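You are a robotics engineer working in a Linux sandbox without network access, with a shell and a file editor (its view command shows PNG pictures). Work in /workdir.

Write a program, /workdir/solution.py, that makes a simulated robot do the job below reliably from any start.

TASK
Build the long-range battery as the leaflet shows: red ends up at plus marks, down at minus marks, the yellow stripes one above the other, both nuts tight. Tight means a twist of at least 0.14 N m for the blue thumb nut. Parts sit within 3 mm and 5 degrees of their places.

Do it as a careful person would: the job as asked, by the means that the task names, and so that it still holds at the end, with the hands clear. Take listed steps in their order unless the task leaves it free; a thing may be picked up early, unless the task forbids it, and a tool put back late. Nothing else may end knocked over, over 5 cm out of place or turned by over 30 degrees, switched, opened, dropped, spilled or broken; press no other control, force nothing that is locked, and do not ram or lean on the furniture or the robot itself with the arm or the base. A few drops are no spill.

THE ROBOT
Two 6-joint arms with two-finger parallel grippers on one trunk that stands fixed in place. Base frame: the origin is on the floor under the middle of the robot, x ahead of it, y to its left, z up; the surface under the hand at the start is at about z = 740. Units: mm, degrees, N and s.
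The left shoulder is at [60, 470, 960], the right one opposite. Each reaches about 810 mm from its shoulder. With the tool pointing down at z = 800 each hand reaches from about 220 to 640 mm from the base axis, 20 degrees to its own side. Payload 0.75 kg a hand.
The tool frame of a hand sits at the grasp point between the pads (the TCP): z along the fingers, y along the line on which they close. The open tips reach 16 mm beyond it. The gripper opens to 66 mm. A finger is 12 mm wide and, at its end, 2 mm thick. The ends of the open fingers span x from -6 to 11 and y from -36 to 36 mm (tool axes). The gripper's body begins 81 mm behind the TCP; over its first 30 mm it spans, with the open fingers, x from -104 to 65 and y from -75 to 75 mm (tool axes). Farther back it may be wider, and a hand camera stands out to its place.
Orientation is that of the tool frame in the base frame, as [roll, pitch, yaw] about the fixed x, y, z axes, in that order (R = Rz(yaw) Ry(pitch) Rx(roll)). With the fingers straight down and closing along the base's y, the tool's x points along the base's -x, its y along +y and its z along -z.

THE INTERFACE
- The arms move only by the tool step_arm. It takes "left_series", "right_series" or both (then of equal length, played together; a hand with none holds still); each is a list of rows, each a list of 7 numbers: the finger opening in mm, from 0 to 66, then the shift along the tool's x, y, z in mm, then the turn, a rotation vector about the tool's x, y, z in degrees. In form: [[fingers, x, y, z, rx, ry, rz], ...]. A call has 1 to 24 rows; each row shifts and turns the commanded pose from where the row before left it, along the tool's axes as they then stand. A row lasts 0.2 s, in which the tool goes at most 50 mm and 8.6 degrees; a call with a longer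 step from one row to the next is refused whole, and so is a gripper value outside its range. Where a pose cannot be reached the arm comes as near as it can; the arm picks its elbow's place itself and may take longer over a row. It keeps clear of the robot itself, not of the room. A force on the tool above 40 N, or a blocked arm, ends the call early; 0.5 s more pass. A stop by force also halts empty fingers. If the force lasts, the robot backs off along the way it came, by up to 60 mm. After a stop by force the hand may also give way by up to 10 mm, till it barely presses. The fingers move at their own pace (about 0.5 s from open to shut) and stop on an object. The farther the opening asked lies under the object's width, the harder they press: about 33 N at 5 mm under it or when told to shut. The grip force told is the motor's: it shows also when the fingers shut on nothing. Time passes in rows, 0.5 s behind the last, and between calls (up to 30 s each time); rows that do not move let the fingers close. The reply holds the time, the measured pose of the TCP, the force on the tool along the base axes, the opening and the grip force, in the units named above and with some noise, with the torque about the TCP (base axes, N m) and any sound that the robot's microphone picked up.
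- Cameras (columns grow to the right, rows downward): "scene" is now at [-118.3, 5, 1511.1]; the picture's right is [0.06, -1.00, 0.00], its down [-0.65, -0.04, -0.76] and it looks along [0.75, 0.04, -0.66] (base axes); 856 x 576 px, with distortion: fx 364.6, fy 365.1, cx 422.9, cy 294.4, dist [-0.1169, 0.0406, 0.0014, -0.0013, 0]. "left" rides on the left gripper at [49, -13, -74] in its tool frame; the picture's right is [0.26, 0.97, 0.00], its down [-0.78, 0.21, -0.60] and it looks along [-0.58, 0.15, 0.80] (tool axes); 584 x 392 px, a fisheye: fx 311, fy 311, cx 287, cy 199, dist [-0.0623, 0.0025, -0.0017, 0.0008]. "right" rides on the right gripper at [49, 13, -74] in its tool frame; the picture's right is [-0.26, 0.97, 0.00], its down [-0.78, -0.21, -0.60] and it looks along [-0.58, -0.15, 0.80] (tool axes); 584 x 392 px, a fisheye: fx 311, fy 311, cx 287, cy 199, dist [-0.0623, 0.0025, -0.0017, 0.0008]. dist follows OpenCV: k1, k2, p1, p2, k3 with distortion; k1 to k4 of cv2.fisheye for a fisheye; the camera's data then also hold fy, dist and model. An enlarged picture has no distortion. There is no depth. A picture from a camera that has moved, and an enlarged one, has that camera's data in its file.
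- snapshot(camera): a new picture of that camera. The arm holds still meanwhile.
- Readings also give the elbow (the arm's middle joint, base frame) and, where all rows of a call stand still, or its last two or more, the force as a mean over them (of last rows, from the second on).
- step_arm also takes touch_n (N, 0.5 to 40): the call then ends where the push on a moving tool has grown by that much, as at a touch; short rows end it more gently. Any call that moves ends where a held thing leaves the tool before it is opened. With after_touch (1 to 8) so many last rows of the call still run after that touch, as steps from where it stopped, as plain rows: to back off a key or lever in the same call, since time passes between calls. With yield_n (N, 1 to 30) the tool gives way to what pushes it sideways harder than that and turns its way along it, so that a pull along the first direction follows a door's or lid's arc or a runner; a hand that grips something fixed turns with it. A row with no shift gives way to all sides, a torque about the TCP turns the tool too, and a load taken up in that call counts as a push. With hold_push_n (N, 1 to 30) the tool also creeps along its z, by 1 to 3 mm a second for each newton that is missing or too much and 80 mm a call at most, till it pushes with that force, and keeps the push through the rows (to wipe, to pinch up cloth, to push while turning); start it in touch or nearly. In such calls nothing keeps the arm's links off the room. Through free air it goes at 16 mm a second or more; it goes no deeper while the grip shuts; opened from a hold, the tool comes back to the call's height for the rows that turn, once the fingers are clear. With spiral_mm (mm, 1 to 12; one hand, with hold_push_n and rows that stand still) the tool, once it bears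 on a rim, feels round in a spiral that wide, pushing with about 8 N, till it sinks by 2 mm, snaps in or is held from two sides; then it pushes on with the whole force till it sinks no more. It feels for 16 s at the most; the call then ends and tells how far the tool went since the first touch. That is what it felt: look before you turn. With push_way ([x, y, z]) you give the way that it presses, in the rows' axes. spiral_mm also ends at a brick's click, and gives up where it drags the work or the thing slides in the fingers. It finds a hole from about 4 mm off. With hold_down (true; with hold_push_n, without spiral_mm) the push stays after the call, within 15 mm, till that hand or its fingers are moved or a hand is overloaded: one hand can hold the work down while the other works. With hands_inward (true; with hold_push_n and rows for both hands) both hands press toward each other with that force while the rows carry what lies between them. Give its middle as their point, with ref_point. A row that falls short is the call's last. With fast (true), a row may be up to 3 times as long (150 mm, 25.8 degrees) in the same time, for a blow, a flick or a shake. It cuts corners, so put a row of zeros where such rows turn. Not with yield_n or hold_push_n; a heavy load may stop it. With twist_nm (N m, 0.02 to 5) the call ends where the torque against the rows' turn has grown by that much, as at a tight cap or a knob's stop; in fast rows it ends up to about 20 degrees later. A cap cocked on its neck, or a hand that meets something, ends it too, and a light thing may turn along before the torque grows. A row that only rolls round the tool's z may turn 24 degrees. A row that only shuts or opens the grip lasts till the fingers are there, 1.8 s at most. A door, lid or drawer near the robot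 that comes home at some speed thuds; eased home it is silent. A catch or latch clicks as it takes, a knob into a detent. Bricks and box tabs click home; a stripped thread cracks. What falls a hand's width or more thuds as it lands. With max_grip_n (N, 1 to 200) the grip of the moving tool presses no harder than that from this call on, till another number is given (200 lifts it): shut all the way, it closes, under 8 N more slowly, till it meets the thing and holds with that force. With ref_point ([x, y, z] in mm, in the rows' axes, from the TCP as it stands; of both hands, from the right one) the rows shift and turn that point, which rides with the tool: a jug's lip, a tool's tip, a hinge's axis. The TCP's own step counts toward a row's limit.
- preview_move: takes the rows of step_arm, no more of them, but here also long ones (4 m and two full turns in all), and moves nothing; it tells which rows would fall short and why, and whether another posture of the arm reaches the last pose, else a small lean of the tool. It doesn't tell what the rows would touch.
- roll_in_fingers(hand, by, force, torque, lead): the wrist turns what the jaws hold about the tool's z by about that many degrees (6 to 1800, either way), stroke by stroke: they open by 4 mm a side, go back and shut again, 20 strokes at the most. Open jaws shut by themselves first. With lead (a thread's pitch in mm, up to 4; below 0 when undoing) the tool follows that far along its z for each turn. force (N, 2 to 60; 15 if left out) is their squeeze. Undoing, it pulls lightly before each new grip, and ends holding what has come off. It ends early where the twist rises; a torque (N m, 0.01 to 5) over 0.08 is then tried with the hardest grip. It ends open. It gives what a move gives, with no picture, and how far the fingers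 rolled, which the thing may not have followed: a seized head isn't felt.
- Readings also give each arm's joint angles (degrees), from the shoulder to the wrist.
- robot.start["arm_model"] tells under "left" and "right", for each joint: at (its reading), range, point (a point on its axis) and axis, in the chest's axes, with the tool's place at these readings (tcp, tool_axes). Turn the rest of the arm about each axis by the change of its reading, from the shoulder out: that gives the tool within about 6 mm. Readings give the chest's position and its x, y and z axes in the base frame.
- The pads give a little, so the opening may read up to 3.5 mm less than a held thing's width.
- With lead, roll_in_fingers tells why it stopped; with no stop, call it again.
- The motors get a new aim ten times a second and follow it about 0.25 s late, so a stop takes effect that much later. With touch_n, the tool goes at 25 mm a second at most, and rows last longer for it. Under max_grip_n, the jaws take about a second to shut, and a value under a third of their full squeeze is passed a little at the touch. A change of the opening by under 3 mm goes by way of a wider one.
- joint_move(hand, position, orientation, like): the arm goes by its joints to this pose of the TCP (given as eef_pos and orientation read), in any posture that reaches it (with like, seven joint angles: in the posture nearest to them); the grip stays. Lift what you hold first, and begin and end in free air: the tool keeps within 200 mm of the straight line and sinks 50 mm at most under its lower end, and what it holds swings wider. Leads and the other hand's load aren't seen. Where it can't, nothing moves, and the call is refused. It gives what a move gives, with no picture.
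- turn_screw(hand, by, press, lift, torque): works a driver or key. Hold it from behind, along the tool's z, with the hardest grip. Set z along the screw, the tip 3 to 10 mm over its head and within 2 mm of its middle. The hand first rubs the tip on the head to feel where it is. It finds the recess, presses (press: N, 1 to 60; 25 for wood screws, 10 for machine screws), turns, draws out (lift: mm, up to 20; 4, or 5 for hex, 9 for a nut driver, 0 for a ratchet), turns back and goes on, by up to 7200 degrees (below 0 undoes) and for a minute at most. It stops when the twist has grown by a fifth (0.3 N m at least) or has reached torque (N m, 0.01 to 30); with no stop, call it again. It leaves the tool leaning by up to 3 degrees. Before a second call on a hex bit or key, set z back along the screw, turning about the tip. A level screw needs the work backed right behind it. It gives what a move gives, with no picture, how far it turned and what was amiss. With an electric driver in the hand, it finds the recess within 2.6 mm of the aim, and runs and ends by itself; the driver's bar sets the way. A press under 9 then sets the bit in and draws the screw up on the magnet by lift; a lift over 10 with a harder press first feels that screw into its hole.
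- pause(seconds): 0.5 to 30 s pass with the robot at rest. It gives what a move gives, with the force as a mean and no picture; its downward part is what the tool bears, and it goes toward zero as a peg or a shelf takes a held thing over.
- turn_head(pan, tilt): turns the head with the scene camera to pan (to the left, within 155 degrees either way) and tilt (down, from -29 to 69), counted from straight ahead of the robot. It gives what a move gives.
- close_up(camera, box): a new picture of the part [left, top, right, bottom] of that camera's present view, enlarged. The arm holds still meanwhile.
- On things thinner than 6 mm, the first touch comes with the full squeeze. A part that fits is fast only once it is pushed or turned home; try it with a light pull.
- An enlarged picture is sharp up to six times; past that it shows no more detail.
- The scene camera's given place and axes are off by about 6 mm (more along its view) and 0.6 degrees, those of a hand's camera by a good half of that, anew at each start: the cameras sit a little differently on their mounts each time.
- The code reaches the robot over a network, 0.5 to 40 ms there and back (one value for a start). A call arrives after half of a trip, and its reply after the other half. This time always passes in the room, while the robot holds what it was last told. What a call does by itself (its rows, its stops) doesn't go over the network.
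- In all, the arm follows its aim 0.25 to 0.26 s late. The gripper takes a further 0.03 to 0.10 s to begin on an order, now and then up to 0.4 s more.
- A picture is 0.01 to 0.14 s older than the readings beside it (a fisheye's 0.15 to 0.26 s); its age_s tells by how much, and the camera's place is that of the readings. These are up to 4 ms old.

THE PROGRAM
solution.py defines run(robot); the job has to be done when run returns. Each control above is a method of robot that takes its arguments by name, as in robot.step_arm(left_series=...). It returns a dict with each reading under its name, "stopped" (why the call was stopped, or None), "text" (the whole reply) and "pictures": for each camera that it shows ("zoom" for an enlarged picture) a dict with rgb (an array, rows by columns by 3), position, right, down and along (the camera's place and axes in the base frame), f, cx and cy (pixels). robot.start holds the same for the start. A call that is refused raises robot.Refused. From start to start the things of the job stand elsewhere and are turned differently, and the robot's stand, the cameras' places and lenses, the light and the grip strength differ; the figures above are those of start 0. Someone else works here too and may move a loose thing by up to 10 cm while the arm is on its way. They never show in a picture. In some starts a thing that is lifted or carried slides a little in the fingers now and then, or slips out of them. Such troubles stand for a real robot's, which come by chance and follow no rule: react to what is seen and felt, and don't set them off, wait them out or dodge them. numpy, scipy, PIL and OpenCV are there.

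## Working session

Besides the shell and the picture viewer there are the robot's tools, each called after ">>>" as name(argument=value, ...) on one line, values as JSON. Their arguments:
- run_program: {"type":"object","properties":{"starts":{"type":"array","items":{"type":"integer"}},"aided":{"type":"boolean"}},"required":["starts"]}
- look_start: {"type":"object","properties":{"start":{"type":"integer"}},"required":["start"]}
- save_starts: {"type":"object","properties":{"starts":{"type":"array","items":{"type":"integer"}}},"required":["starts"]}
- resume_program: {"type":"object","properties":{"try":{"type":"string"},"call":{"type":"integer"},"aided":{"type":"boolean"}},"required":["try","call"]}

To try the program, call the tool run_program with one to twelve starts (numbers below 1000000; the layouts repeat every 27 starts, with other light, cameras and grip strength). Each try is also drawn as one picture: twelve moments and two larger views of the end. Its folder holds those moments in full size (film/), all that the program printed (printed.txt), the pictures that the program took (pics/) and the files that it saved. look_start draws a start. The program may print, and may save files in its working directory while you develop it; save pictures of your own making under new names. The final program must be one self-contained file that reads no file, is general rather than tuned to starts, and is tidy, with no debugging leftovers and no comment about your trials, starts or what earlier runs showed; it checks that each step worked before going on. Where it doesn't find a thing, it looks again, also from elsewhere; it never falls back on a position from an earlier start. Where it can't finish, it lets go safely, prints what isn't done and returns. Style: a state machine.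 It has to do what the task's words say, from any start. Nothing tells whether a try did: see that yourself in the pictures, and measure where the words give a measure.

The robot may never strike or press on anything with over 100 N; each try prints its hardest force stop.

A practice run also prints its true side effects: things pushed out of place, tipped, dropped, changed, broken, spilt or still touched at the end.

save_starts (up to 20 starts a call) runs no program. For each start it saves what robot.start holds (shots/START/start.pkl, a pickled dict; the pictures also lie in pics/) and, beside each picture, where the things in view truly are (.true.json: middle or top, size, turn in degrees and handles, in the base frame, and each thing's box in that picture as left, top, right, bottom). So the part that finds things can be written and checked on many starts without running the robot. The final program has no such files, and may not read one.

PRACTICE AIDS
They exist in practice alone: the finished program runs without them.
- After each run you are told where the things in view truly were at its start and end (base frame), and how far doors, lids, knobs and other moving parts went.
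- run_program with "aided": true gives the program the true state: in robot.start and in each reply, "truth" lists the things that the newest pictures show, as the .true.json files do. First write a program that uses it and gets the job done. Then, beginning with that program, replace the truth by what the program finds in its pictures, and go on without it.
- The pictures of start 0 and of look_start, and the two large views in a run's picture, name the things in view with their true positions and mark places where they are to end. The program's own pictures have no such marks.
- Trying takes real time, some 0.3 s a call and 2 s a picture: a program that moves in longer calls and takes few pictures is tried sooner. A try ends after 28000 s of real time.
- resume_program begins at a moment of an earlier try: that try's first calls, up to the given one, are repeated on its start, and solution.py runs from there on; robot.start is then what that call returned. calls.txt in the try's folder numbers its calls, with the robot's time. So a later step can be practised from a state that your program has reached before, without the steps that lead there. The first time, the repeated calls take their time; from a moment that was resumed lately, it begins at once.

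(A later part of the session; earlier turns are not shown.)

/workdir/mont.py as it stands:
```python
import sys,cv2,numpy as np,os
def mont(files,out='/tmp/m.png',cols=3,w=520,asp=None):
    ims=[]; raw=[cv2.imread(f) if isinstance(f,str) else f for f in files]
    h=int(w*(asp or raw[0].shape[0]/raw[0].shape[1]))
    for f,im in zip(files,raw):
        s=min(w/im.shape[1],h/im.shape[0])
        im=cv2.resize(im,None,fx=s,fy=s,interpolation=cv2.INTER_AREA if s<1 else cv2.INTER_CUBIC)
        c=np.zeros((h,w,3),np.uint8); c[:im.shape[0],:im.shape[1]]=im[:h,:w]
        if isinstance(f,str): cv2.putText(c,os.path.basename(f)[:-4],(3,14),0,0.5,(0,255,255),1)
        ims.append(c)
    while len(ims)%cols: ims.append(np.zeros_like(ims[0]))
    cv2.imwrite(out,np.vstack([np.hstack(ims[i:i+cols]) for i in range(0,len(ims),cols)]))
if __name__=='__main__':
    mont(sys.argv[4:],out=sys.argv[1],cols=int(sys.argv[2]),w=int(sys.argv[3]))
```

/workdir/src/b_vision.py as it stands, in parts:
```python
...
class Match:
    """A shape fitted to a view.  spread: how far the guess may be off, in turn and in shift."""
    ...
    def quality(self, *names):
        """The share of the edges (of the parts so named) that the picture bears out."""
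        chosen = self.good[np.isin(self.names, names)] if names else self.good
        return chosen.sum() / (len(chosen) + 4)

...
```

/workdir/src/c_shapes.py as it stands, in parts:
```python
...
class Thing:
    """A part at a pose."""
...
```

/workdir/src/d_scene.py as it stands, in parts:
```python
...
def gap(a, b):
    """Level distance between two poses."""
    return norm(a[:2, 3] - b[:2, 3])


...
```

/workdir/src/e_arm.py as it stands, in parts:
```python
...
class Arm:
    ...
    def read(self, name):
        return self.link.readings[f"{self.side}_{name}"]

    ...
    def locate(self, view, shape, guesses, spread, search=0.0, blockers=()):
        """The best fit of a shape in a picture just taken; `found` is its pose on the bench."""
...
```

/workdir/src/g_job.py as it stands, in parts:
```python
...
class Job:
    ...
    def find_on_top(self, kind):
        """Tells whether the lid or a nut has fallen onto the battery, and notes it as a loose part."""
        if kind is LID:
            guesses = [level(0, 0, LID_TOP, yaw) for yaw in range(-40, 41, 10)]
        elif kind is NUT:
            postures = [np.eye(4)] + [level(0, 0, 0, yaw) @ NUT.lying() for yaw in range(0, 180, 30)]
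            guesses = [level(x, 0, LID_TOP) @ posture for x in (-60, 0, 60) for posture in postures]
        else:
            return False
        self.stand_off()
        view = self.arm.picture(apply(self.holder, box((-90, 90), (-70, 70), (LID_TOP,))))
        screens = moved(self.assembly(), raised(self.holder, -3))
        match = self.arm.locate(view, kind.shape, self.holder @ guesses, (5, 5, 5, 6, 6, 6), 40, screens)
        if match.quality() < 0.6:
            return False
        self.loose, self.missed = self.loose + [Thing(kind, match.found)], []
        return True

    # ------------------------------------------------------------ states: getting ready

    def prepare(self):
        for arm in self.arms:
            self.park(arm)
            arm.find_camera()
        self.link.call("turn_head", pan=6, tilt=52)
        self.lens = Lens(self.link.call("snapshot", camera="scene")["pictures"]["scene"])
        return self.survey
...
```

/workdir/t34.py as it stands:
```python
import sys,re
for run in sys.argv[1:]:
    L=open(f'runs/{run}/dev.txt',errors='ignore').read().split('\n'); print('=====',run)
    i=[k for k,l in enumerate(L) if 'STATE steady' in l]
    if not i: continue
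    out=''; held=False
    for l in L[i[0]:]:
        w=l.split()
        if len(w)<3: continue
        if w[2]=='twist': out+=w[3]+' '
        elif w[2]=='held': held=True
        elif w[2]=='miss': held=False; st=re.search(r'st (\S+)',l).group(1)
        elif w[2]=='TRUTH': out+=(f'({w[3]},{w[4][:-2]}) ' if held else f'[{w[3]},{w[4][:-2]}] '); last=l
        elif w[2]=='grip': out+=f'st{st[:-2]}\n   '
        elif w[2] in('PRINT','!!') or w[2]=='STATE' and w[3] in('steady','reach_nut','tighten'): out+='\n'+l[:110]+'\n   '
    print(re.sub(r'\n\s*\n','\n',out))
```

```bash
cd /workdir; cat src/d_scene.py; sed -n 305,320p src/g_job.py
```

```text
# ---------------------------------------------------------------- the map of the bench

GRID_STEP = 2.0
GRID = np.stack(np.meshgrid(np.arange(170, 800, GRID_STEP), np.arange(-500, 680, GRID_STEP), indexing="ij"), -1)
SMALL, LARGE = (0.1, 0.1, 0.1, 5, 5, 0.1), (0.1, 0.1, 3, 7, 7, 8)      # how far a first guess may be off


def ramp(value, start, end):
    return np.clip((value - start) / (end - start), 0, 1)


def gap(a, b):
    """Level distance between two poses."""
    return norm(a[:2, 3] - b[:2, 3])


def outside(holder, points):
    return (np.abs(apply(inv(holder), points)[..., :2]) > (63, 40)).any(-1)


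def grid_index(points):
    return np.rint((np.asarray(points)[..., :2] - GRID[0, 0]) / GRID_STEP).astype(np.int32)


def value_at(image, points):
    index = grid_index(points).clip(0, np.array(image.shape) - 1)
    return image[index[..., 0], index[..., 1]]


def colour_maps(view):
    """How much each pixel looks like the table, or like one of the parts' colours."""
    def basis(pixels):
        u, v = np.moveaxis(pixels / 400 - 1, -1, 0)
        return np.stack([u ** 0, u, v, u * u, u * v, v * v], -1)

    logs = np.log(view.rgb + 4)
    pixels = view.pixels(apply(inv(view.frame), box(range(270, 670, 8), range(-420, 570, 8), (TABLE,))))
    pixels = pixels[view.inside(pixels)]
    samples = view.colours(pixels[None], logs)[0]
    plain = norm(samples - np.median(samples, 0), axis=1) < 0.4
    for _ in range(4):
        fit = np.linalg.lstsq(basis(pixels[plain]), samples[plain], rcond=None)[0]
        plain = norm(samples - basis(pixels) @ fit, axis=1) < 0.2
    table = basis(np.stack(np.meshgrid(*map(np.arange, view.size)), -1)) @ fit
    relative = (logs - table.clip(samples[plain].min(0), samples[plain].max(0))).astype(np.float32)
    light, red, blue = relative.mean(2), relative[..., 0] - relative[..., 1], relative[..., 2] - relative[..., 1]
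    hue, relief = np.hypot(red, blue), light - cv2.GaussianBlur(light, (0, 0), 3)
    return {"table": ramp(light, -0.6, -0.4) * ramp(hue, 0.22, 0.12) * ramp(relief, -0.1, -0.04),
            "dark": ramp(light, -0.45, -0.7) * ramp(hue, 0.4, 0.25),
            "red": ramp(red, 0.35, 0.7) * ramp(blue, -0.35, -0.2),
            "teal": ramp(red, -0.12, -0.3) * ramp(blue, 0.35, 0.2),
            "blue": ramp(blue, 0.25, 0.45) * ramp(red, -0.2, -0.4),
            "wood": ramp(blue, -0.14, -0.28) * ramp(red, 0.75, 0.55) * ramp(red, 0.02, 0.12)}


def patch(image, outer, inner=None, yaw=0.0):
    """Mean of a map over a disc (radius) or a rectangle (half sides), less an inner one."""
    reach = int(norm(np.atleast_1d(outer)) / GRID_STEP) + 1
    steps = np.arange(-reach, reach + 1) * GRID_STEP
    points = np.stack(np.meshgrid(steps, steps, indexing="ij"), -1) @ turn((0, 0, yaw))[:2, :2]

    def within(size):
        return norm(points, axis=2) <= size if np.isscalar(size) else (np.abs(points) <= size).all(2)

    kernel = (within(outer) & ~(within(inner) if inner else np.False_)).astype(np.float32)
    return cv2.filter2D(image, -1, kernel / kernel.sum())


def peaks(scores, least, apart, count):
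    """Places and yaws of the best scores; `scores` holds a map for each yaw."""
    stack, found = np.array(list(scores.values())), []
    best, yaws = stack.max(0), np.array(list(scores))[stack.argmax(0)]
    while len(found) < count and best.max() > least:
        at = np.unravel_index(best.argmax(), best.shape)
        found.append(level(*GRID[at], TABLE, yaws[at]))
        best[norm(GRID - GRID[at], axis=2) < apart] = 0
    return found


class Survey:
    """Finds the things on the table: their colours propose places, their edges confirm them."""

    def __init__(self, views):
        self.views, self.maps = views, [colour_maps(view) for view in views]

    def layer(self, z, *colours):
        """These colours as they appear on the level plane z above the table."""
        total, weight = np.zeros(GRID.shape[:2], np.float32), np.full(GRID.shape[:2], 1e-3, np.float32)
        points = np.dstack([GRID, np.full(GRID.shape[:2], TABLE + z)])
        for view, maps in zip(self.views, self.maps):
            pixels = view.pixels(apply(inv(view.frame), points))
            seen = view.inside(pixels)
            total += seen * view.colours(pixels, np.minimum(sum(maps[name] for name in colours), 1))
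            weight += seen
        return total / weight

    def facing(self, place):
        """The view that shows a place most nearly in its middle."""
        return min(self.views, key=lambda view: np.abs(
            view.pixels(apply(inv(view.frame), place[:3, 3])) / view.size - 0.5).max())

    def fit(self, shape, guess, spread=SMALL, search=0, blockers=()):
        """The match of a shape near a guess; `found` is its pose, brought along the line of sight
        to the height of the guess."""
        view = self.facing(guess)
        back = inv(view.frame)

        def grounded(seen):
            ray = view.frame[:3, :3] @ seen[:3, 3]
            seen = view.frame @ seen
            return pose(ray * (guess[2, 3] - seen[2, 3]) / ray[2]) @ seen

        start = grounded(slid(view, shape, back @ guess, search, step=2)[0]) if search else guess
        match = Match(view, shape, back @ start, spread, 9, moved(blockers, back))
        match.found = grounded(match.pose)
        return match

    def confirm(self, shape, guesses, least, *options, **more):
        """The poses, best first, at which the shape fits with at least that quality."""
        matches = [self.fit(shape, guess, *options, **more) for guess in guesses]
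        return [match.found for match in sorted(matches, key=Match.merit, reverse=True) if match.quality() >= least]

    def plates(self, z, *colours):
        """Where something of the size of the holder or the lid shows, either way round."""
        inside, dark = self.layer(z, *colours), self.layer(z, "dark")
        scores = {yaw: patch(inside, (57, 34), yaw=yaw) - patch(dark, (80, 57), (68, 45), yaw)
                  for yaw in range(0, 180, 6)}
        return [at @ level(0, 0, 0, yaw) for at in peaks(scores, 0.45, 70, 4) for yaw in (0, 180)]

    def holder(self, shape, last):
        """The holder with all that is built into it, or None."""
        found = [] if last is None else self.confirm(shape, [last], 0.6, LARGE, 16)
        if not found and last is not None:
            found = self.confirm(shape, [last @ level(0, 0, 0, yaw) for yaw in range(-48, 49, 6)], 0.55, LARGE, 110)
        found = found or self.confirm(shape, self.plates(14, "dark", "red", "teal"), 0.45, LARGE, 40)
        return found[0] if found else None

    def loose_things(self, holder, assembly):
        """The racks and the parts that stand upright outside the holder."""
        wood, blue = self.layer(14, "wood"), self.layer(8, "blue")
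        scores = {yaw: patch(wood, (66, 26), yaw=yaw) - patch(wood, (84, 44), (74, 34), yaw)
                  for yaw in range(0, 180, 6)}
        racks = self.confirm(RACK.shape, peaks(scores, 0.35, 50, 2), 0.25, (0.1, 0.1, 3, 5, 5, 0.1))
        lids = [at for at in self.plates(6, "dark", "teal") if gap(at, holder) > 70]
        screens = moved(assembly, holder)
        things = [Thing(RACK, at) for at in racks]
        things += [Thing(LID, at) for at in self.confirm(LID.shape, lids, 0.55, LARGE, blockers=screens)[:1]]
        sleeve = patch(self.layer(30, "teal") + self.layer(50, "teal"), 7) / 2
        for hole in [rack @ level(x, 0, SOCKET_FLOOR) for rack in racks for x in RACK_HOLES]:
            if value_at(sleeve, hole[:3, 3]) > 0.6:
                found = self.confirm(RED_DOWN.shape, [hole], 0.4, blockers=moved(RACK.shape[:1], raised(hole, -5)))
                things += [Thing(RED_DOWN, at) for at in found]
        sleeve = patch(self.layer(5, "teal") + self.layer(25, "teal"), 7) / 2
        cap = patch(self.layer(68, "red"), 10, 5)
        cells = peaks({0: np.minimum(sleeve, cap) + sleeve * cap}, 0.6, 19, 12)
        nuts = peaks({0: patch(blue, 9) - 2 * patch(blue, 22, 16)}, 0.3, 18, 8)
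        for kind, guesses, least in ((RED_UP, cells, 0.45), (NUT, nuts, 0.4)):
            for at in self.confirm(kind.shape, guesses, least, blockers=screens):
                if outside(holder, at[:3, 3]) and all(gap(at, thing.pose) > 15 for thing in things):
                    things.append(Thing(kind, at))
        return things

    def strays(self, kind, holder, assembly, known):
        """Cells or nuts that lie on their side, and red-down cells that stand outside the racks."""
        screens, things = moved(assembly, holder), []
        if kind is NUT:
            scores, yaws = {0: patch(self.layer(10, "blue"), 6)}, range(0, 180, 15)
        else:
            body, yaws = self.layer(14, "teal", "red"), (0, 180)
            scores = {yaw: patch(body, (32, 8), yaw=yaw) - patch(body, (46, 22), (40, 16), yaw)
                      for yaw in range(0, 180, 4)}
        guesses = [at @ level(0, 0, 0, yaw) for at in peaks(scores, 0.5, 20, 4) for yaw in yaws]
        found = self.confirm(moved(kind.shape, kind.lying()), guesses, 0.55, (0.1, 0.1, 5, 5, 5, 2), blockers=screens)
        found = [at @ kind.lying() for at in found]
        if kind is RED_DOWN:
            sleeve = patch(self.layer(30, "teal") + self.layer(65, "teal"), 7) / 2
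            guesses = peaks({0: sleeve * (1 + patch(self.layer(-8, "red"), 5))}, 1.2, 19, 3)
            found += self.confirm(kind.shape, guesses, 0.55, blockers=screens)
        for at in found:
            axis = apply(at, box((0,), (0,), np.linspace(0, kind.cloud[:, 2].max(), 8)))
            apart = [norm(axis[:, :2] - thing.pose[:2, 3], axis=1).min() for thing in known + things]
            if outside(holder, axis).all() and min(apart, default=99) > 15:
                things.append(Thing(kind, at))
        return things


class Ground:
    """The table apart from the job's things: how far each place is from its edges and from
    other objects, and a slope over whatever stands at the back, the leaflet above all."""

    def __init__(self, survey, things, before):
        clutter = (survey.layer(0, "table") < 0.75).astype(np.uint8)
        self.clutter = clutter = clutter & before.clutter if before else clutter
        for thing in things:
            eye, points = survey.facing(thing.pose).frame[:3, 3], thing.cloud()
            shadow = eye + (points - eye) * (TABLE - eye[2]) / (points[:, 2:] - eye[2])
            outline = cv2.convexHull(grid_index(np.vstack([points, shadow]))[:, ::-1].copy())
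            cv2.fillConvexPoly(clutter, outline, 0)
            cv2.polylines(clutter, [outline], True, 0, 9)
        _, labels, sizes, _ = cv2.connectedComponentsWithStats(cv2.dilate(clutter, np.ones((3, 3))))
        large = (sizes[:, 2:4].max(1) * GRID_STEP > 70)[labels] & (labels > 0)
        self.room = GRID_STEP * cv2.distanceTransform((~large).astype(np.uint8), cv2.DIST_L2, 3)
        back = np.maximum.accumulate(large & (GRID[..., 0] > 560), axis=0).astype(np.uint8)
        self.depth = GRID_STEP * cv2.morphologyEx(back, cv2.MORPH_CLOSE, np.ones((1, 41))).cumsum(0)
        behind = ((self.depth > 0) & (self.depth < 90))[::4, ::8]
        self.backdrop = np.c_[GRID[::4, ::8][behind] - (15, 0), TABLE + 3.2 * self.depth[::4, ::8][behind]]

    def bears(self, thing):
        """False for what is merely drawn on the leaflet."""
        return value_at(self.depth, thing.pose[:3, 3]) < 20
        middle = apply(self.holder, (0, 0, self.top()))
        for distance, yaw, lean in ((150, 0, 0), (115, 40, -30), (115, -45, -25)):
            tool = self.planner().viewpoint(arm, self.things(), middle, distance, yaw, lean)
            if sightings:
                arm.move(raised(arm.tool, 25), raised(tool, 25), tool)
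            else:
                self.go_over(arm, tool, 0)
                arm.move(tool)
            view = arm.picture(middle + box((-95, 95), (-95, 95), (0,)))
            if sightings:
                match = arm.locate(view, self.assembly(), [self.holder], (2.5, 2.5, 2.5, 6, 6, 6), 15)
            else:
                guesses = [self.holder @ level(0, 0, 0, angle) for angle in (0, -4, 4)]
                match = arm.locate(view, self.assembly(), guesses, (4, 4, 4, 10, 10, 10), 55)
            if match.quality() < 0.5:
                raise Trouble("the holder is not where it was")
```

```bash
cd /workdir; grep -n "STATE\|PRINT\|!!\|holder \[\|find_on_top\| move" runs/051_start22/dev.txt | awk -F: '$1>0' | tail -75 | cut -c1-230; cat runs/051_start22/printed.txt | tail -30
```

```text
200:#391 t528   move nut right c1 [ 588.1 -318.1  740. ] [17. 63. 55.  0. 64. 17.] -> [322.6 -90.5 821. ] [  57.   40.   81.    0.   60. -167.] [-49.   9.]
201:#391 t528 STATE fetch right
205:#401 t543 STATE carry right
207:#407 t557 STATE insert right
214:#417 t566 STATE start_nut right
215:#417 t566 PRINT nut built in
216:#418 t571 STATE run_down right
218:#423 t578    miss [-0.2  1.2 -1.5] st -160.0 trim [0.0, 0.0, 0.0] holder [331.5 -40.9] 89.9
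223:#430 t595    miss [-2.9 -2.  -0.9] st -160.0 trim [0.0, 0.0, 0.0] holder [330.1 -41. ] 88.8
226:#435 t599    miss [-0.7 -0.  -2.4] st -160.0 trim [0.22, -0.22, 0.26] holder [330.4 -41. ] 88.8
231:#442 t615    miss [-2.4 -0.2 -1.7] st -160.0 trim [0.22, -0.22, 0.26] holder [328.3 -41.9] 87.1
234:#447 t620    miss [ 2.3 -0.8 -1.6] st -160.0 trim [0.29, -0.52, 0.57] holder [327.9 -42.3] 86.8
237:#452 t624    miss [ 3.   0.6 -0.3] st -160.0 trim [0.29, -0.51, 0.34] holder [328.2 -42.1] 86.9
240:#457 t628    miss [-0.2  0.8  0.5] st -160.0 trim [0.17, -0.36, 0.04] holder [328.9 -42. ] 87.0
245:#464 t644    miss [-4.2  0.4  1.3] st -160.0 trim [0.17, -0.36, 0.04] holder [327.3 -42.6] 86.1
248:#469 t648    miss [ 0.4  0.3 -1.6] st -160.0 trim [0.25, -0.51, 0.48] holder [326.6 -43.2] 86.0
253:#476 t667    miss [ 0.2  0.7 -0.5] st -160.0 trim [0.25, -0.51, 0.48] holder [324.4 -44.6] 84.3
258:#483 t681    miss [ 0.1  0.3 -1.6] st -160.0 trim [0.25, -0.51, 0.48] holder [323.5 -44.8] 83.9
262:#485 t688 PRINT nut run down by 2049 degrees
263:#487 t691 STATE survey right
264:#492 t696   holder [323.  -48.1] 83 [('rack', 387, 239), ('rack', 479, -107), ('nut', 660, -325)]
265:#492 t696 STATE choose right
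266:#492 t696   move nut right c19 [ 660.4 -324.5  740. ] [ 17.  60.  66. -18.  29.  31.] -> [ 550. -350.  740.] [ 24.  68.  50. -22.  84. 136.] None
267:#492 t696 STATE fetch right
269:#496 t704 PRINT fetch: the nut is not where it was
270:#496 t704 STATE recover right
271:#497 t706 STATE survey right
272:#502 t712   holder [323.  -48.1] 83 [('rack', 387, 239), ('rack', 479, -107), ('nut', 660, -325)]
273:#502 t712 STATE choose right
274:#502 t712 STATE search right
275:#506 t719  see find_on_top q0.89 n43 s40 [309.1 -95.6 820.2] d [-6.6 12.2 -0.9] [ 0.7  0.9 -0.2]
276:#506 t719   holder [323.  -48.1] 83 [('rack', 387, 239), ('rack', 479, -107), ('nut', 660, -325), ('nut', 309, -96)]
277:#506 t719 STATE choose right
278:#506 t719   move nut right c37 [309.1 -95.6 820.2] [58. 39. 83.  0. 61. 50.] -> [319.8   1.6 821.1] [ 63.  55.  55.   0.  73. -95.] [49.  9.]
279:#506 t719 STATE fetch right
283:#517 t733 STATE carry right
285:#522 t741 STATE insert right
287:#524 t742 PRINT insert: the holder is not where it was
288:#524 t742 STATE recover right
289:#525 t744 STATE survey right
290:#567 t830 PRINT survey: the holder is not to be seen
291:#567 t830 STATE recover right
292:#568 t832 STATE survey right
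293:#606 t910 PRINT survey: the holder is not to be seen
294:#606 t910 STATE recover right
295:#607 t912 STATE survey right
296:#645 t988 PRINT survey: the holder is not to be seen
297:#645 t988 STATE recover right
298:#646 t991 STATE survey right
299:#684 t1067 PRINT survey: the holder is not to be seen
300:#684 t1067 STATE recover right
301:#685 t1070 STATE survey right
302:#723 t1146 PRINT survey: the holder is not to be seen
303:#723 t1146 STATE recover right
304:#724 t1148 STATE survey right
305:#762 t1218 PRINT survey: the holder is not to be seen
306:#762 t1218 STATE recover right
307:#763 t1220 STATE survey right
308:#801 t1294 PRINT survey: the holder is not to be seen
309:#801 t1294 STATE recover right
310:#802 t1296 STATE survey right
311:#840 t1370 PRINT survey: the holder is not to be seen
312:#840 t1370 STATE recover right
313:#841 t1372 STATE survey right
314:#879 t1447 PRINT survey: the holder is not to be seen
315:#879 t1447 STATE recover right
316:#880 t1449 STATE survey right
317:#918 t1522 PRINT survey: the holder is not to be seen
318:#918 t1522 STATE give_up right
319:#918 t1522 PRINT not done: building a nut in, tightening the nuts
320:#918 t1522 STATE recover right
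321:#919 t1524 STATE carry right
323:#923 t1529 STATE set_down right
324:#925 t1530 !! step_arm stopped in row 12 (right hand): the force on the tool passed its limit at 40 N (the readin 
325:#925 t1533 PRINT give_up: stopped in row 12 (right hand): the force on the tool passed its limit at 40 N (the readings are from after the stop); the commanded pose is now the measured one
red-up cell built in
red-up cell built in
red-up cell built in
red-down cell built in
red-down cell built in
red-down cell built in
lid built in
nut built in
nut run down by 2049 degrees
fetch: the nut is not where it was
insert: the holder is not where it was
survey: the holder is not to be seen
survey: the holder is not to be seen
survey: the holder is not to be seen
survey: the holder is not to be seen
survey: the holder is not to be seen
survey: the holder is not to be seen
survey: the holder is not to be seen
survey: the holder is not to be seen
survey: the holder is not to be seen
survey: the holder is not to be seen
not done: building a nut in, tightening the nuts
give_up: stopped in row 12 (right hand): the force on the tool passed its limit at 40 N (the readings are from after the stop); the commanded pose is now the measured one
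```

View /workdir/runs/051_start22/film.png

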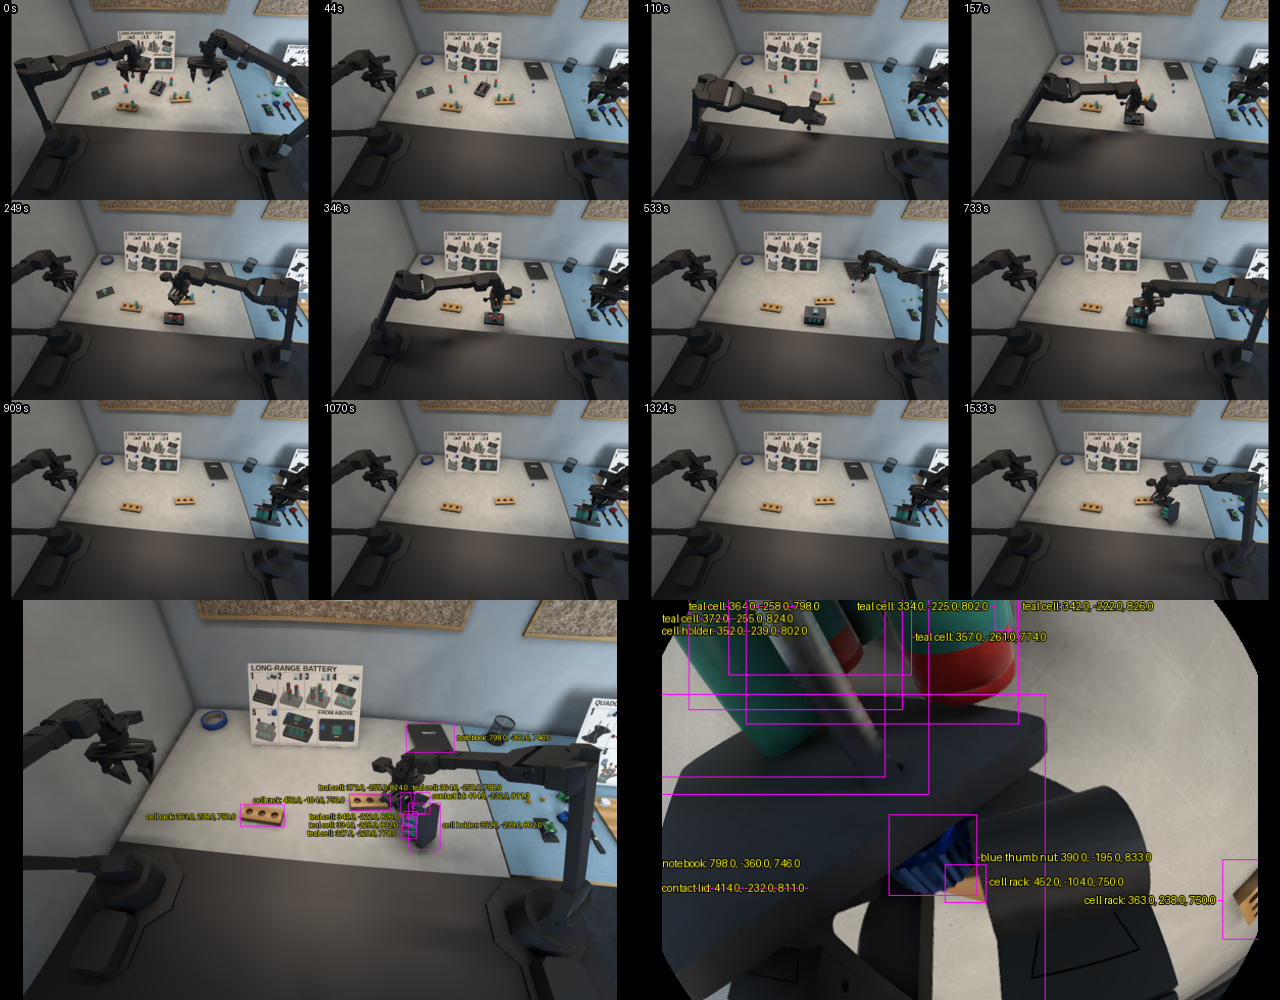

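```bash
cd /workdir; ls runs/051_start22/o49* runs/051_start22/o50* runs/051_start22/o51* runs/051_start22/o52*; sed -n 267,290p runs/051_start22/dev.txt | cut -c1-200; python3 mont.py /tmp/m.png 2 640 runs/051_start22/o496_sight.jpg runs/051_start22/o506*.jpg runs/051_start22/o522*.jpg runs/051_start22/o524*.jpg; grep -h "see sight " runs/04[4-6]*/dev.txt runs/051*/dev.txt | awk '{print $5}' | sort | uniq -c
```

```text
runs/051_start22/o496_sight.jpg
runs/051_start22/o506_find_on_top.jpg
runs/051_start22/o511_sight.jpg
runs/051_start22/o514_sight.jpg
runs/051_start22/o522_sight_load.jpg
runs/051_start22/o524_sight_holder.jpg
#492 t696 STATE fetch right
#496 t704  see sight q0.51 n104 s30 [ 655.4 -323.1  731.4] d [-5.   1.4 -8.6] [-0.2 -0.1  0. ]
#496 t704 PRINT fetch: the nut is not where it was
#496 t704 STATE recover right
#497 t706 STATE survey right
#502 t712   holder [323.  -48.1] 83 [('rack', 387, 239), ('rack', 479, -107), ('nut', 660, -325)]
#502 t712 STATE choose right
#502 t712 STATE search right
#506 t719  see find_on_top q0.89 n43 s40 [309.1 -95.6 820.2] d [-6.6 12.2 -0.9] [ 0.7  0.9 -0.2]
#506 t719   holder [323.  -48.1] 83 [('rack', 387, 239), ('rack', 479, -107), ('nut', 660, -325), ('nut', 309, -96)]
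#506 t719 STATE choose right
#506 t719   move nut right c37 [309.1 -95.6 820.2] [58. 39. 83.  0. 61. 50.] -> [319.8   1.6 821.1] [ 63.  55.  55.   0.  73. -95.] [49.  9.]
#506 t719 STATE fetch right
#511 t725  see sight q0.87 n27 s30 [308.5 -95.2 819.7] d [-0.5  0.3 -0.5] [ 0. -0. -0.]
#514 t728  see sight q0.91 n42 s12 [308.7 -95.5 820.1] d [ 0.2 -0.2  0.4] [ 0.1 -0.   0. ]
#516 t731   grip 17.8 at [310.1 -94.9 836.8]
#517 t733 STATE carry right
#522 t741  see sight_load q0.48 n139 s6 [321.2   0.3 875.3] d [-2.9  0.1 -0.8] [-0.1 -8.3  0. ]
#522 t741 STATE insert right
#524 t742  see sight_holder q0.06 n490 s25 [334.7 -39.2 739.4] d [11.7  8.9 -0.6] [ 0.2 -0.1 -6.5]
#524 t742 PRINT insert: the holder is not where it was
#524 t742 STATE recover right
#525 t744 STATE survey right
#567 t830 PRINT survey: the holder is not to be seen
      1 q0.00
      1 q0.51
      1 q0.68
      2 q0.69
      1 q0.70
      1 q0.71
      2 q0.73
      3 q0.74
      1 q0.75
      2 q0.76
      4 q0.77
      6 q0.78
      9 q0.79
      7 q0.80
     13 q0.81
     14 q0.82
     11 q0.83
     13 q0.84
     18 q0.85
     16 q0.86
     10 q0.87
     22 q0.88
     17 q0.89
     32 q0.90
     33 q0.91
     22 q0.92
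     21 q0.93
     15 q0.94
     15 q0.95
     23 q0.96
     45 q0.97
```

View /tmp/m.png

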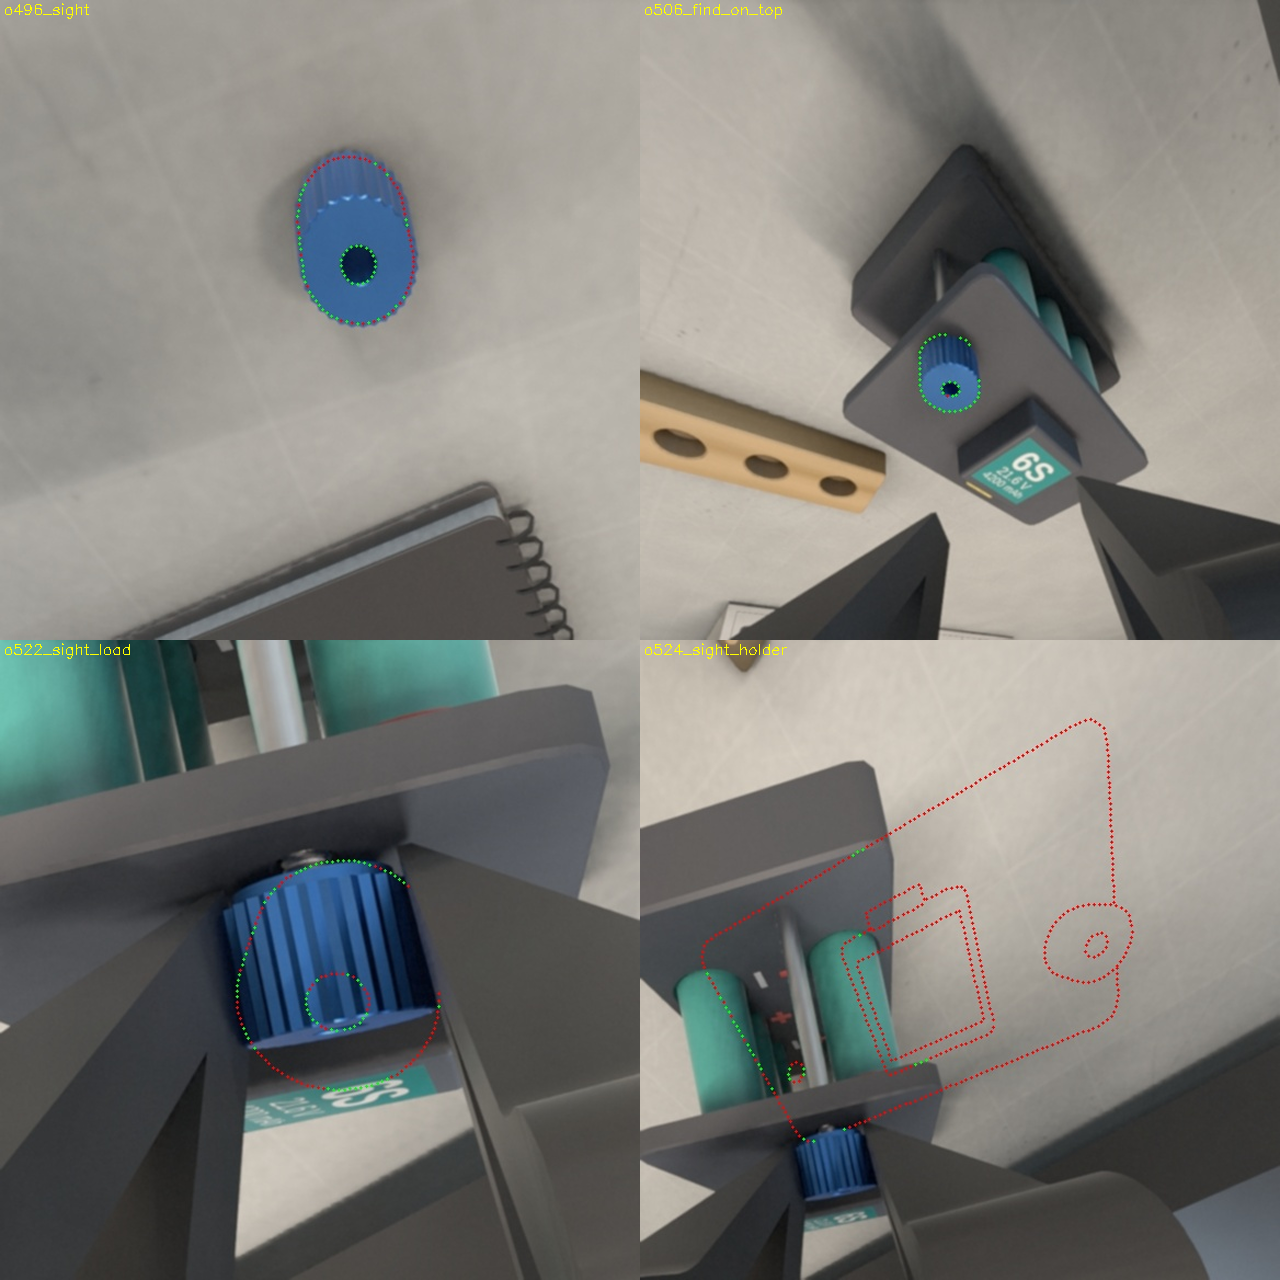

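```bash
cd /workdir; cp -r src src_051; python3 - <<'E'
p='src/g_job.py'; s=open(p).read()
old=s[s.index("        match = self.arm.locate(view, kind.shape, self.holder @ guesses, (5, 5, 5, 6, 6, 6), 40, screens)"):s.index("    # ------------------------------------------------------------ states: getting ready")]
new='''        matches = [self.arm.locate(view, kind.shape, [self.holder @ guess], (5, 5, 5, 6, 6, 6), 40, screens)
                   for guess in guesses]
        seated = [self.holder @ thing.pose for thing in self.built if thing.kind is kind]
        matches = [match for match in matches
                   if match.quality() >= 0.6 and all(gap(match.found, place) > 20 for place in seated)]
        if matches:
            self.loose, self.missed = self.loose + [Thing(kind, max(matches, key=Match.merit).found)], []
        return bool(matches)

'''
s=s.replace(old,new); open(p,'w').write(s)
E
python3 t34.py 051_start4 051_start8 051_start21 051_start0 051_start11 | cut -c1-260
```

```text
===== 051_start4

#593 t880 STATE steady left
#601 t894 STATE reach_nut left
#606 t902 STATE tighten left
   0.07 0.07 0.04 0.07 0.09 0.04 0.03 0.07 [165,-122] st-6
   0.1 (120,-122) 0.11 (76,-123) [76,-123] st-4
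   0.18 (33,-123) 0.17 (3,-124) [3,-124] [3,-124] st-2
   0.2 (-5,-124) [-5,-124] st-2
   0.17 (-9,-124) 0.18 (-9,-126) [-9,-126] st0
   0.18 (-13,-127) 0.2 (-13,-128) [-12,-128] [-12,-128] st2
   0.16 (-14,-131) [-14,-131] st6
   0.17 (-16,-133) 0.18 (-17,-135) [-17,-135] st-122
   0.18 (-19,-133) 0.18 (-20,-134) [-19,-134] [-19,-134] [-19,-134] [-19,-134] st-122
   0.16 (-20,-135) [-20,-135] [-20,-135] st-120
   0.15 (-22,-134) 0.12 (-21,-135) [-21,-135] st-122
   0.21 (-22,-135) 0.15 (-24,-134) [-23,-134] st-122
   0.22 (-24,-134) 0.13 (-24,-134) [-24,-134] [-24,-134] [-24,-134] [-24,-134] [-24,-134] st-122
   0.18 (-25,-134) [-25,-134] [-25,-134] [-25,-134] st-122
   0.21 (-26,-134) 0.16 (-26,-134) [-26,-134] st-122
   0.21 (-27,-134) 
#839 t1132 PRINT nut tightened with up to 0.16 N m
#851 t1153 STATE steady left
#851 t1153 STATE reach_nut right
#857 t1167 STATE tighten right
   0.06 0.08 0.02 0.12 0.09 0.15 0.1 0.17 [176,-133] [176,-133] [176,-133] st-80
   0.15 (134,-135) 0.2 (93,-137) [93,-137] [93,-137] st-76
   0.21 (86,-138) 0.21 (78,-138) [78,-138] st-74
   0.16 (75,-152) 0.12 (71,-152) [71,-152] st-160
   0.12 0.2 (66,-164) [66,-164] [66,-164] [66,-164] st-160
   0.26 (64,-164) 0.2 (62,-165) [62,-165] st-160
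   0.2 (60,-164) 0.18 (60,-164) [59,-163] st-160
   0.15 (59,-163) 0.19 (58,-162) [58,-162] st-160
   0.18 (58,-163) 0.2 (56,-162) [56,-162] st-160
   0.21 (55,-162) 0.19 (55,-162) [55,-162] st-160
   0.17 (54,-162) 0.16 (54,-167) [54,-167] [54,-167] st-160
   0.15 (53,-166) 0.12 (52,-169) [52,-169] [52,-169] [52,-169] st-160
   0.19 (52,-169) [52,-169] st-160
   0.17 (51,-169) 0.17 (50,-169) [50,-167] [50,-167] st-160
   0.21 (50,-167) 0.15 (49,-169) [49,-169] st-160
   0.2 (48,-168) 0.2 (47,-166) [47,-166] st-160
   0.17 (47,-165) 0.19 (47,-168) [47,-168] st-160
   0.17 (46,-167) 0.2 (46,-167) [45,-166] st-160
   0.19 (46,-166) 0.19 (45,-165) [45,-165] [45,-165] st-160
   0.21 (45,-165) 0.17 (44,-166) [45,-166] st-160
   0.18 (43,-165) 
#1147 t1452 PRINT nut tightened with up to 0.16 N m
#1162 t1480 PRINT the battery is built
   
===== 051_start8

#607 t892 STATE steady right
#616 t910 STATE reach_nut left
#621 t919 STATE tighten left
   0.08 0.04 0.03 0.06 0.05 0.04 0.03 0.02 [-90,87] [-90,87] st-64
   0.04 0.14 (-177,85) [-177,85] [-177,85] [-177,85] st-62
   0.14 (140,84) 0.17 (99,83) [99,83] st-60
   0.18 (81,81) 
#684 t978 PRINT tighten: the holder is not where it was
#695 t1001 STATE steady left
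#704 t1019 STATE reach_nut left
#709 t1028 STATE tighten left
   0.09 0.07 0.05 0.07 0.09 0.07 0.01 0.06 [81,81] st-58
   0.2 (70,79) 0.19 (66,79) [66,79] st-56
   0.13 (65,78) 0.15 (63,78) [63,78] [63,78] st-54
   0.18 (62,78) 0.2 (61,77) [61,77] st-54
   0.15 (61,76) 0.15 (60,76) [60,76] st-52
   0.17 (60,75) 0.23 (50,74) [50,74] st-52
   0.13 (27,74) 0.24 (0,73) [0,73] [0,73] [0,73] st-50
   0.15 (-45,73) 0.15 (-74,73) [-74,73] st-50
   0.14 (-74,73) 0.19 (-87,72) [-87,72] st-48
   0.25 (-96,72) 0.17 (-131,72) [-131,72] st-48
   0.2 (-132,72) 0.21 (-131,71) 
#852 t1168 PRINT nut tightened with up to 0.19 N m
#864 t1192 STATE steady left
#864 t1192 STATE reach_nut right
#870 t1205 STATE tighten right
   0.14 0.09 0.11 0.13 0.19 0.14 0.17 0.18 [-81,71] [-81,71] [-81,71] [-81,71] st-84
   0.2 (-83,67) 0.11 [-83,64] [-83,64] [-83,64] [-83,64] [-83,64] st-78
   0.18 0.15 [-83,59] [-83,59] [-83,59] [-83,59] [-83,59] st-74
   0.18 0.16 [-83,56] [-83,56] st-160
   0.22 (-84,57) 0.14 [-83,53] [-83,53] [-83,53] st-160
   0.17 0.19 [-84,47] [-84,47] st-160
   0.13 [-83,47] st-160
   0.16 0.12 [-83,43] [-83,43] [-83,43] [-83,43] st-160
   0.22 0.26 (-85,32) [-84,32] st-160
   0.3 (-85,32) 0.21 (-85,30) [-84,30] st-160
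   0.25 (-85,30) 0.24 (-85,30) [-85,30] st-160
   0.23 (-85,30) 0.18 (-85,30) [-85,30] st-160
   0.22 (-85,30) 0.16 (-85,30) [-85,30] st-160
   0.15 0.16 [-86,30] st-160
   0.23 0.2 (-86,27) 
#1103 t1431 PRINT nut tightened with up to 0.16 N m
#1118 t1457 PRINT the battery is built
   
===== 051_start21

#673 t989 STATE steady right
#682 t1007 STATE reach_nut left
#687 t1016 STATE tighten left
   0.04 0.1 0.06 0.1 0.06 0.08 0.07 0.06 [-136,-91] st-48
   0.07 0.11 [137,-92] [137,-92] [137,-92] st-48
   0.12 0.15 (47,-94) [47,-94] st-44
   0.18 (4,-96) 0.16 (-22,-104) [-22,-104] st-160
   0.32 (-34,-104) [-34,-104] [-34,-104] [-34,-104] st-160
   0.24 (-38,-104) 0.17 (-65,-104) [-65,-104] st-160
   0.17 (-65,-103) [-65,-103] [-65,-103] st-160
   0.16 (-66,-102) 0.22 (-69,-116) [-69,-116] st-152
   0.25 (-69,-116) [-69,-116] st-152
   0.24 (-70,-115) [-70,-115] [-70,-115] [-70,-115] [-70,-115] [-70,-115] st-154
   0.27 (-71,-115) [-71,-115] [-71,-115] st-152
   0.27 (-70,-116) [-70,-116] st-152
   0.29 (-71,-116) 
#864 t1186 PRINT nut tightened with up to 0.25 N m
#876 t1211 STATE steady left
#876 t1211 STATE reach_nut right
#882 t1225 STATE tighten right
   0.13 0.11 0.04 0.06 0.15 0.15 0.18 0.15 [-80,-116] [-80,-116] st-96
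   0.26 (-90,-122) 0.23 (-103,-122) [-102,-122] [-102,-122] [-102,-122] [-102,-122] st-90
   0.24 (-106,-131) 0.22 (-107,-152) [-107,-152] st-160
   0.15 (-111,-152) 0.2 (-113,-173) 
#946 t1284 PRINT nut tightened with up to 0.14 N m
#961 t1310 PRINT the battery is built
   
===== 051_start0

#788 t1128 STATE steady right
#788 t1128 STATE reach_nut right
#793 t1138 STATE tighten right
   0.08 0.12 0.11 0.1 0.07 0.05 0.03 0.09 [130,-94] [130,-94] st60
   0.11 0.12 0.09 0.13 0.14 0.15 (35,-94) [35,-94] [35,-94] st60
   0.14 (20,-94) 0.12 (5,-95) 0.12 (-11,-95) 0.11 0.16 (-43,-96) 0.18 (-58,-97) [-58,-97] [-58,-97] st60
   0.16 (-73,-97) 0.18 (-89,-97) 0.23 (-104,-98) 0.24 (-116,-101) 0.31 (-130,-101) 0.31 (-138,-101) 
#876 t1212 PRINT nut tightened with up to 0.23 N m
#884 t1224 STATE steady right
#884 t1224 STATE reach_nut right
#890 t1240 STATE tighten right
   0.05 0.05 0.07 0.06 0.03 0.06 0.04 0.07 [22,-101] [22,-101] st-128
   0.32 (8,-102) 0.19 (0,-103) 0.26 (-2,-109) 0.32 (-6,-119) 
#921 t1265 PRINT nut tightened with up to 0.27 N m
#935 t1288 PRINT the battery is built
   
===== 051_start11

#571 t848 STATE steady right
#579 t862 STATE reach_nut right
#586 t878 STATE tighten right
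   0.05 0.08 0.09 0.02 0.1 0.06 0.07 0.04 [151,158] [151,158] st-160
   0.07 0.04 [62,156] [62,156] [62,156] st-160
   0.1 0.13 [-23,152] [-23,152] [-23,152] [-23,152] st-160
   0.12 (-51,151) 0.19 (-65,151) [-65,151] st-160
   0.15 (-68,150) [-68,150] st-160
   0.12 (-70,149) 0.12 (-71,147) [-71,147] st60
   0.23 (-72,147) 0.21 (-73,147) [-73,147] st60
   0.17 (-74,147) 0.17 (-75,147) [-75,147] st60
   0.18 (-76,147) 0.15 (-76,147) [-76,147] [-76,147] [-76,147] [-76,147] [-76,147] st60
   0.19 (-77,147) 0.2 (-77,146) [-77,146] st60
   0.21 (-78,146) 0.24 (-79,147) [-79,147] st58
   0.22 (-80,147) 0.2 (-80,147) [-80,147] st58
   0.23 (-80,147) 0.18 (-81,147) [-82,148] st58
   0.22 (-82,148) 0.19 (-82,148) [-82,148] [-82,148] [-82,148] [-82,148] st-160
   0.24 (-83,147) 
#813 t1105 PRINT nut tightened with up to 0.18 N m
#825 t1129 STATE steady right
#833 t1143 STATE reach_nut left
#839 t1154 STATE tighten left
   0.06 0.05 0.04 0.08 0.11 0.07 0.09 0.07 [111,147] [111,147] st-128
   0.23 (90,145) 0.2 (83,142) [83,142] [83,142] st-122
   0.19 (77,138) [77,138] st-118
   0.21 (71,133) [71,133] [71,133] [71,133] st60
   0.17 (69,131) [69,131] [69,131] [69,131] [69,131] [69,131] [69,131] st60
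   0.25 (68,127) [68,127] [68,127] [68,127] st60
   0.23 (66,122) [67,121] [67,121] [67,121] [67,121] st-160
   0.25 (63,122) 0.21 (63,121) [63,121] [63,121] st-160
   0.23 (62,121) [62,121] st-160
   0.23 (61,121) 0.23 (60,119) [60,119] st-160
   0.24 (59,119) 0.18 (59,118) [59,118] st-160
   0.2 (58,118) [58,118] st-160
   0.21 (58,115) 0.21 (57,109) 
#1049 t1356 PRINT nut tightened with up to 0.18 N m
#1067 t1389 PRINT the battery is built
   
```

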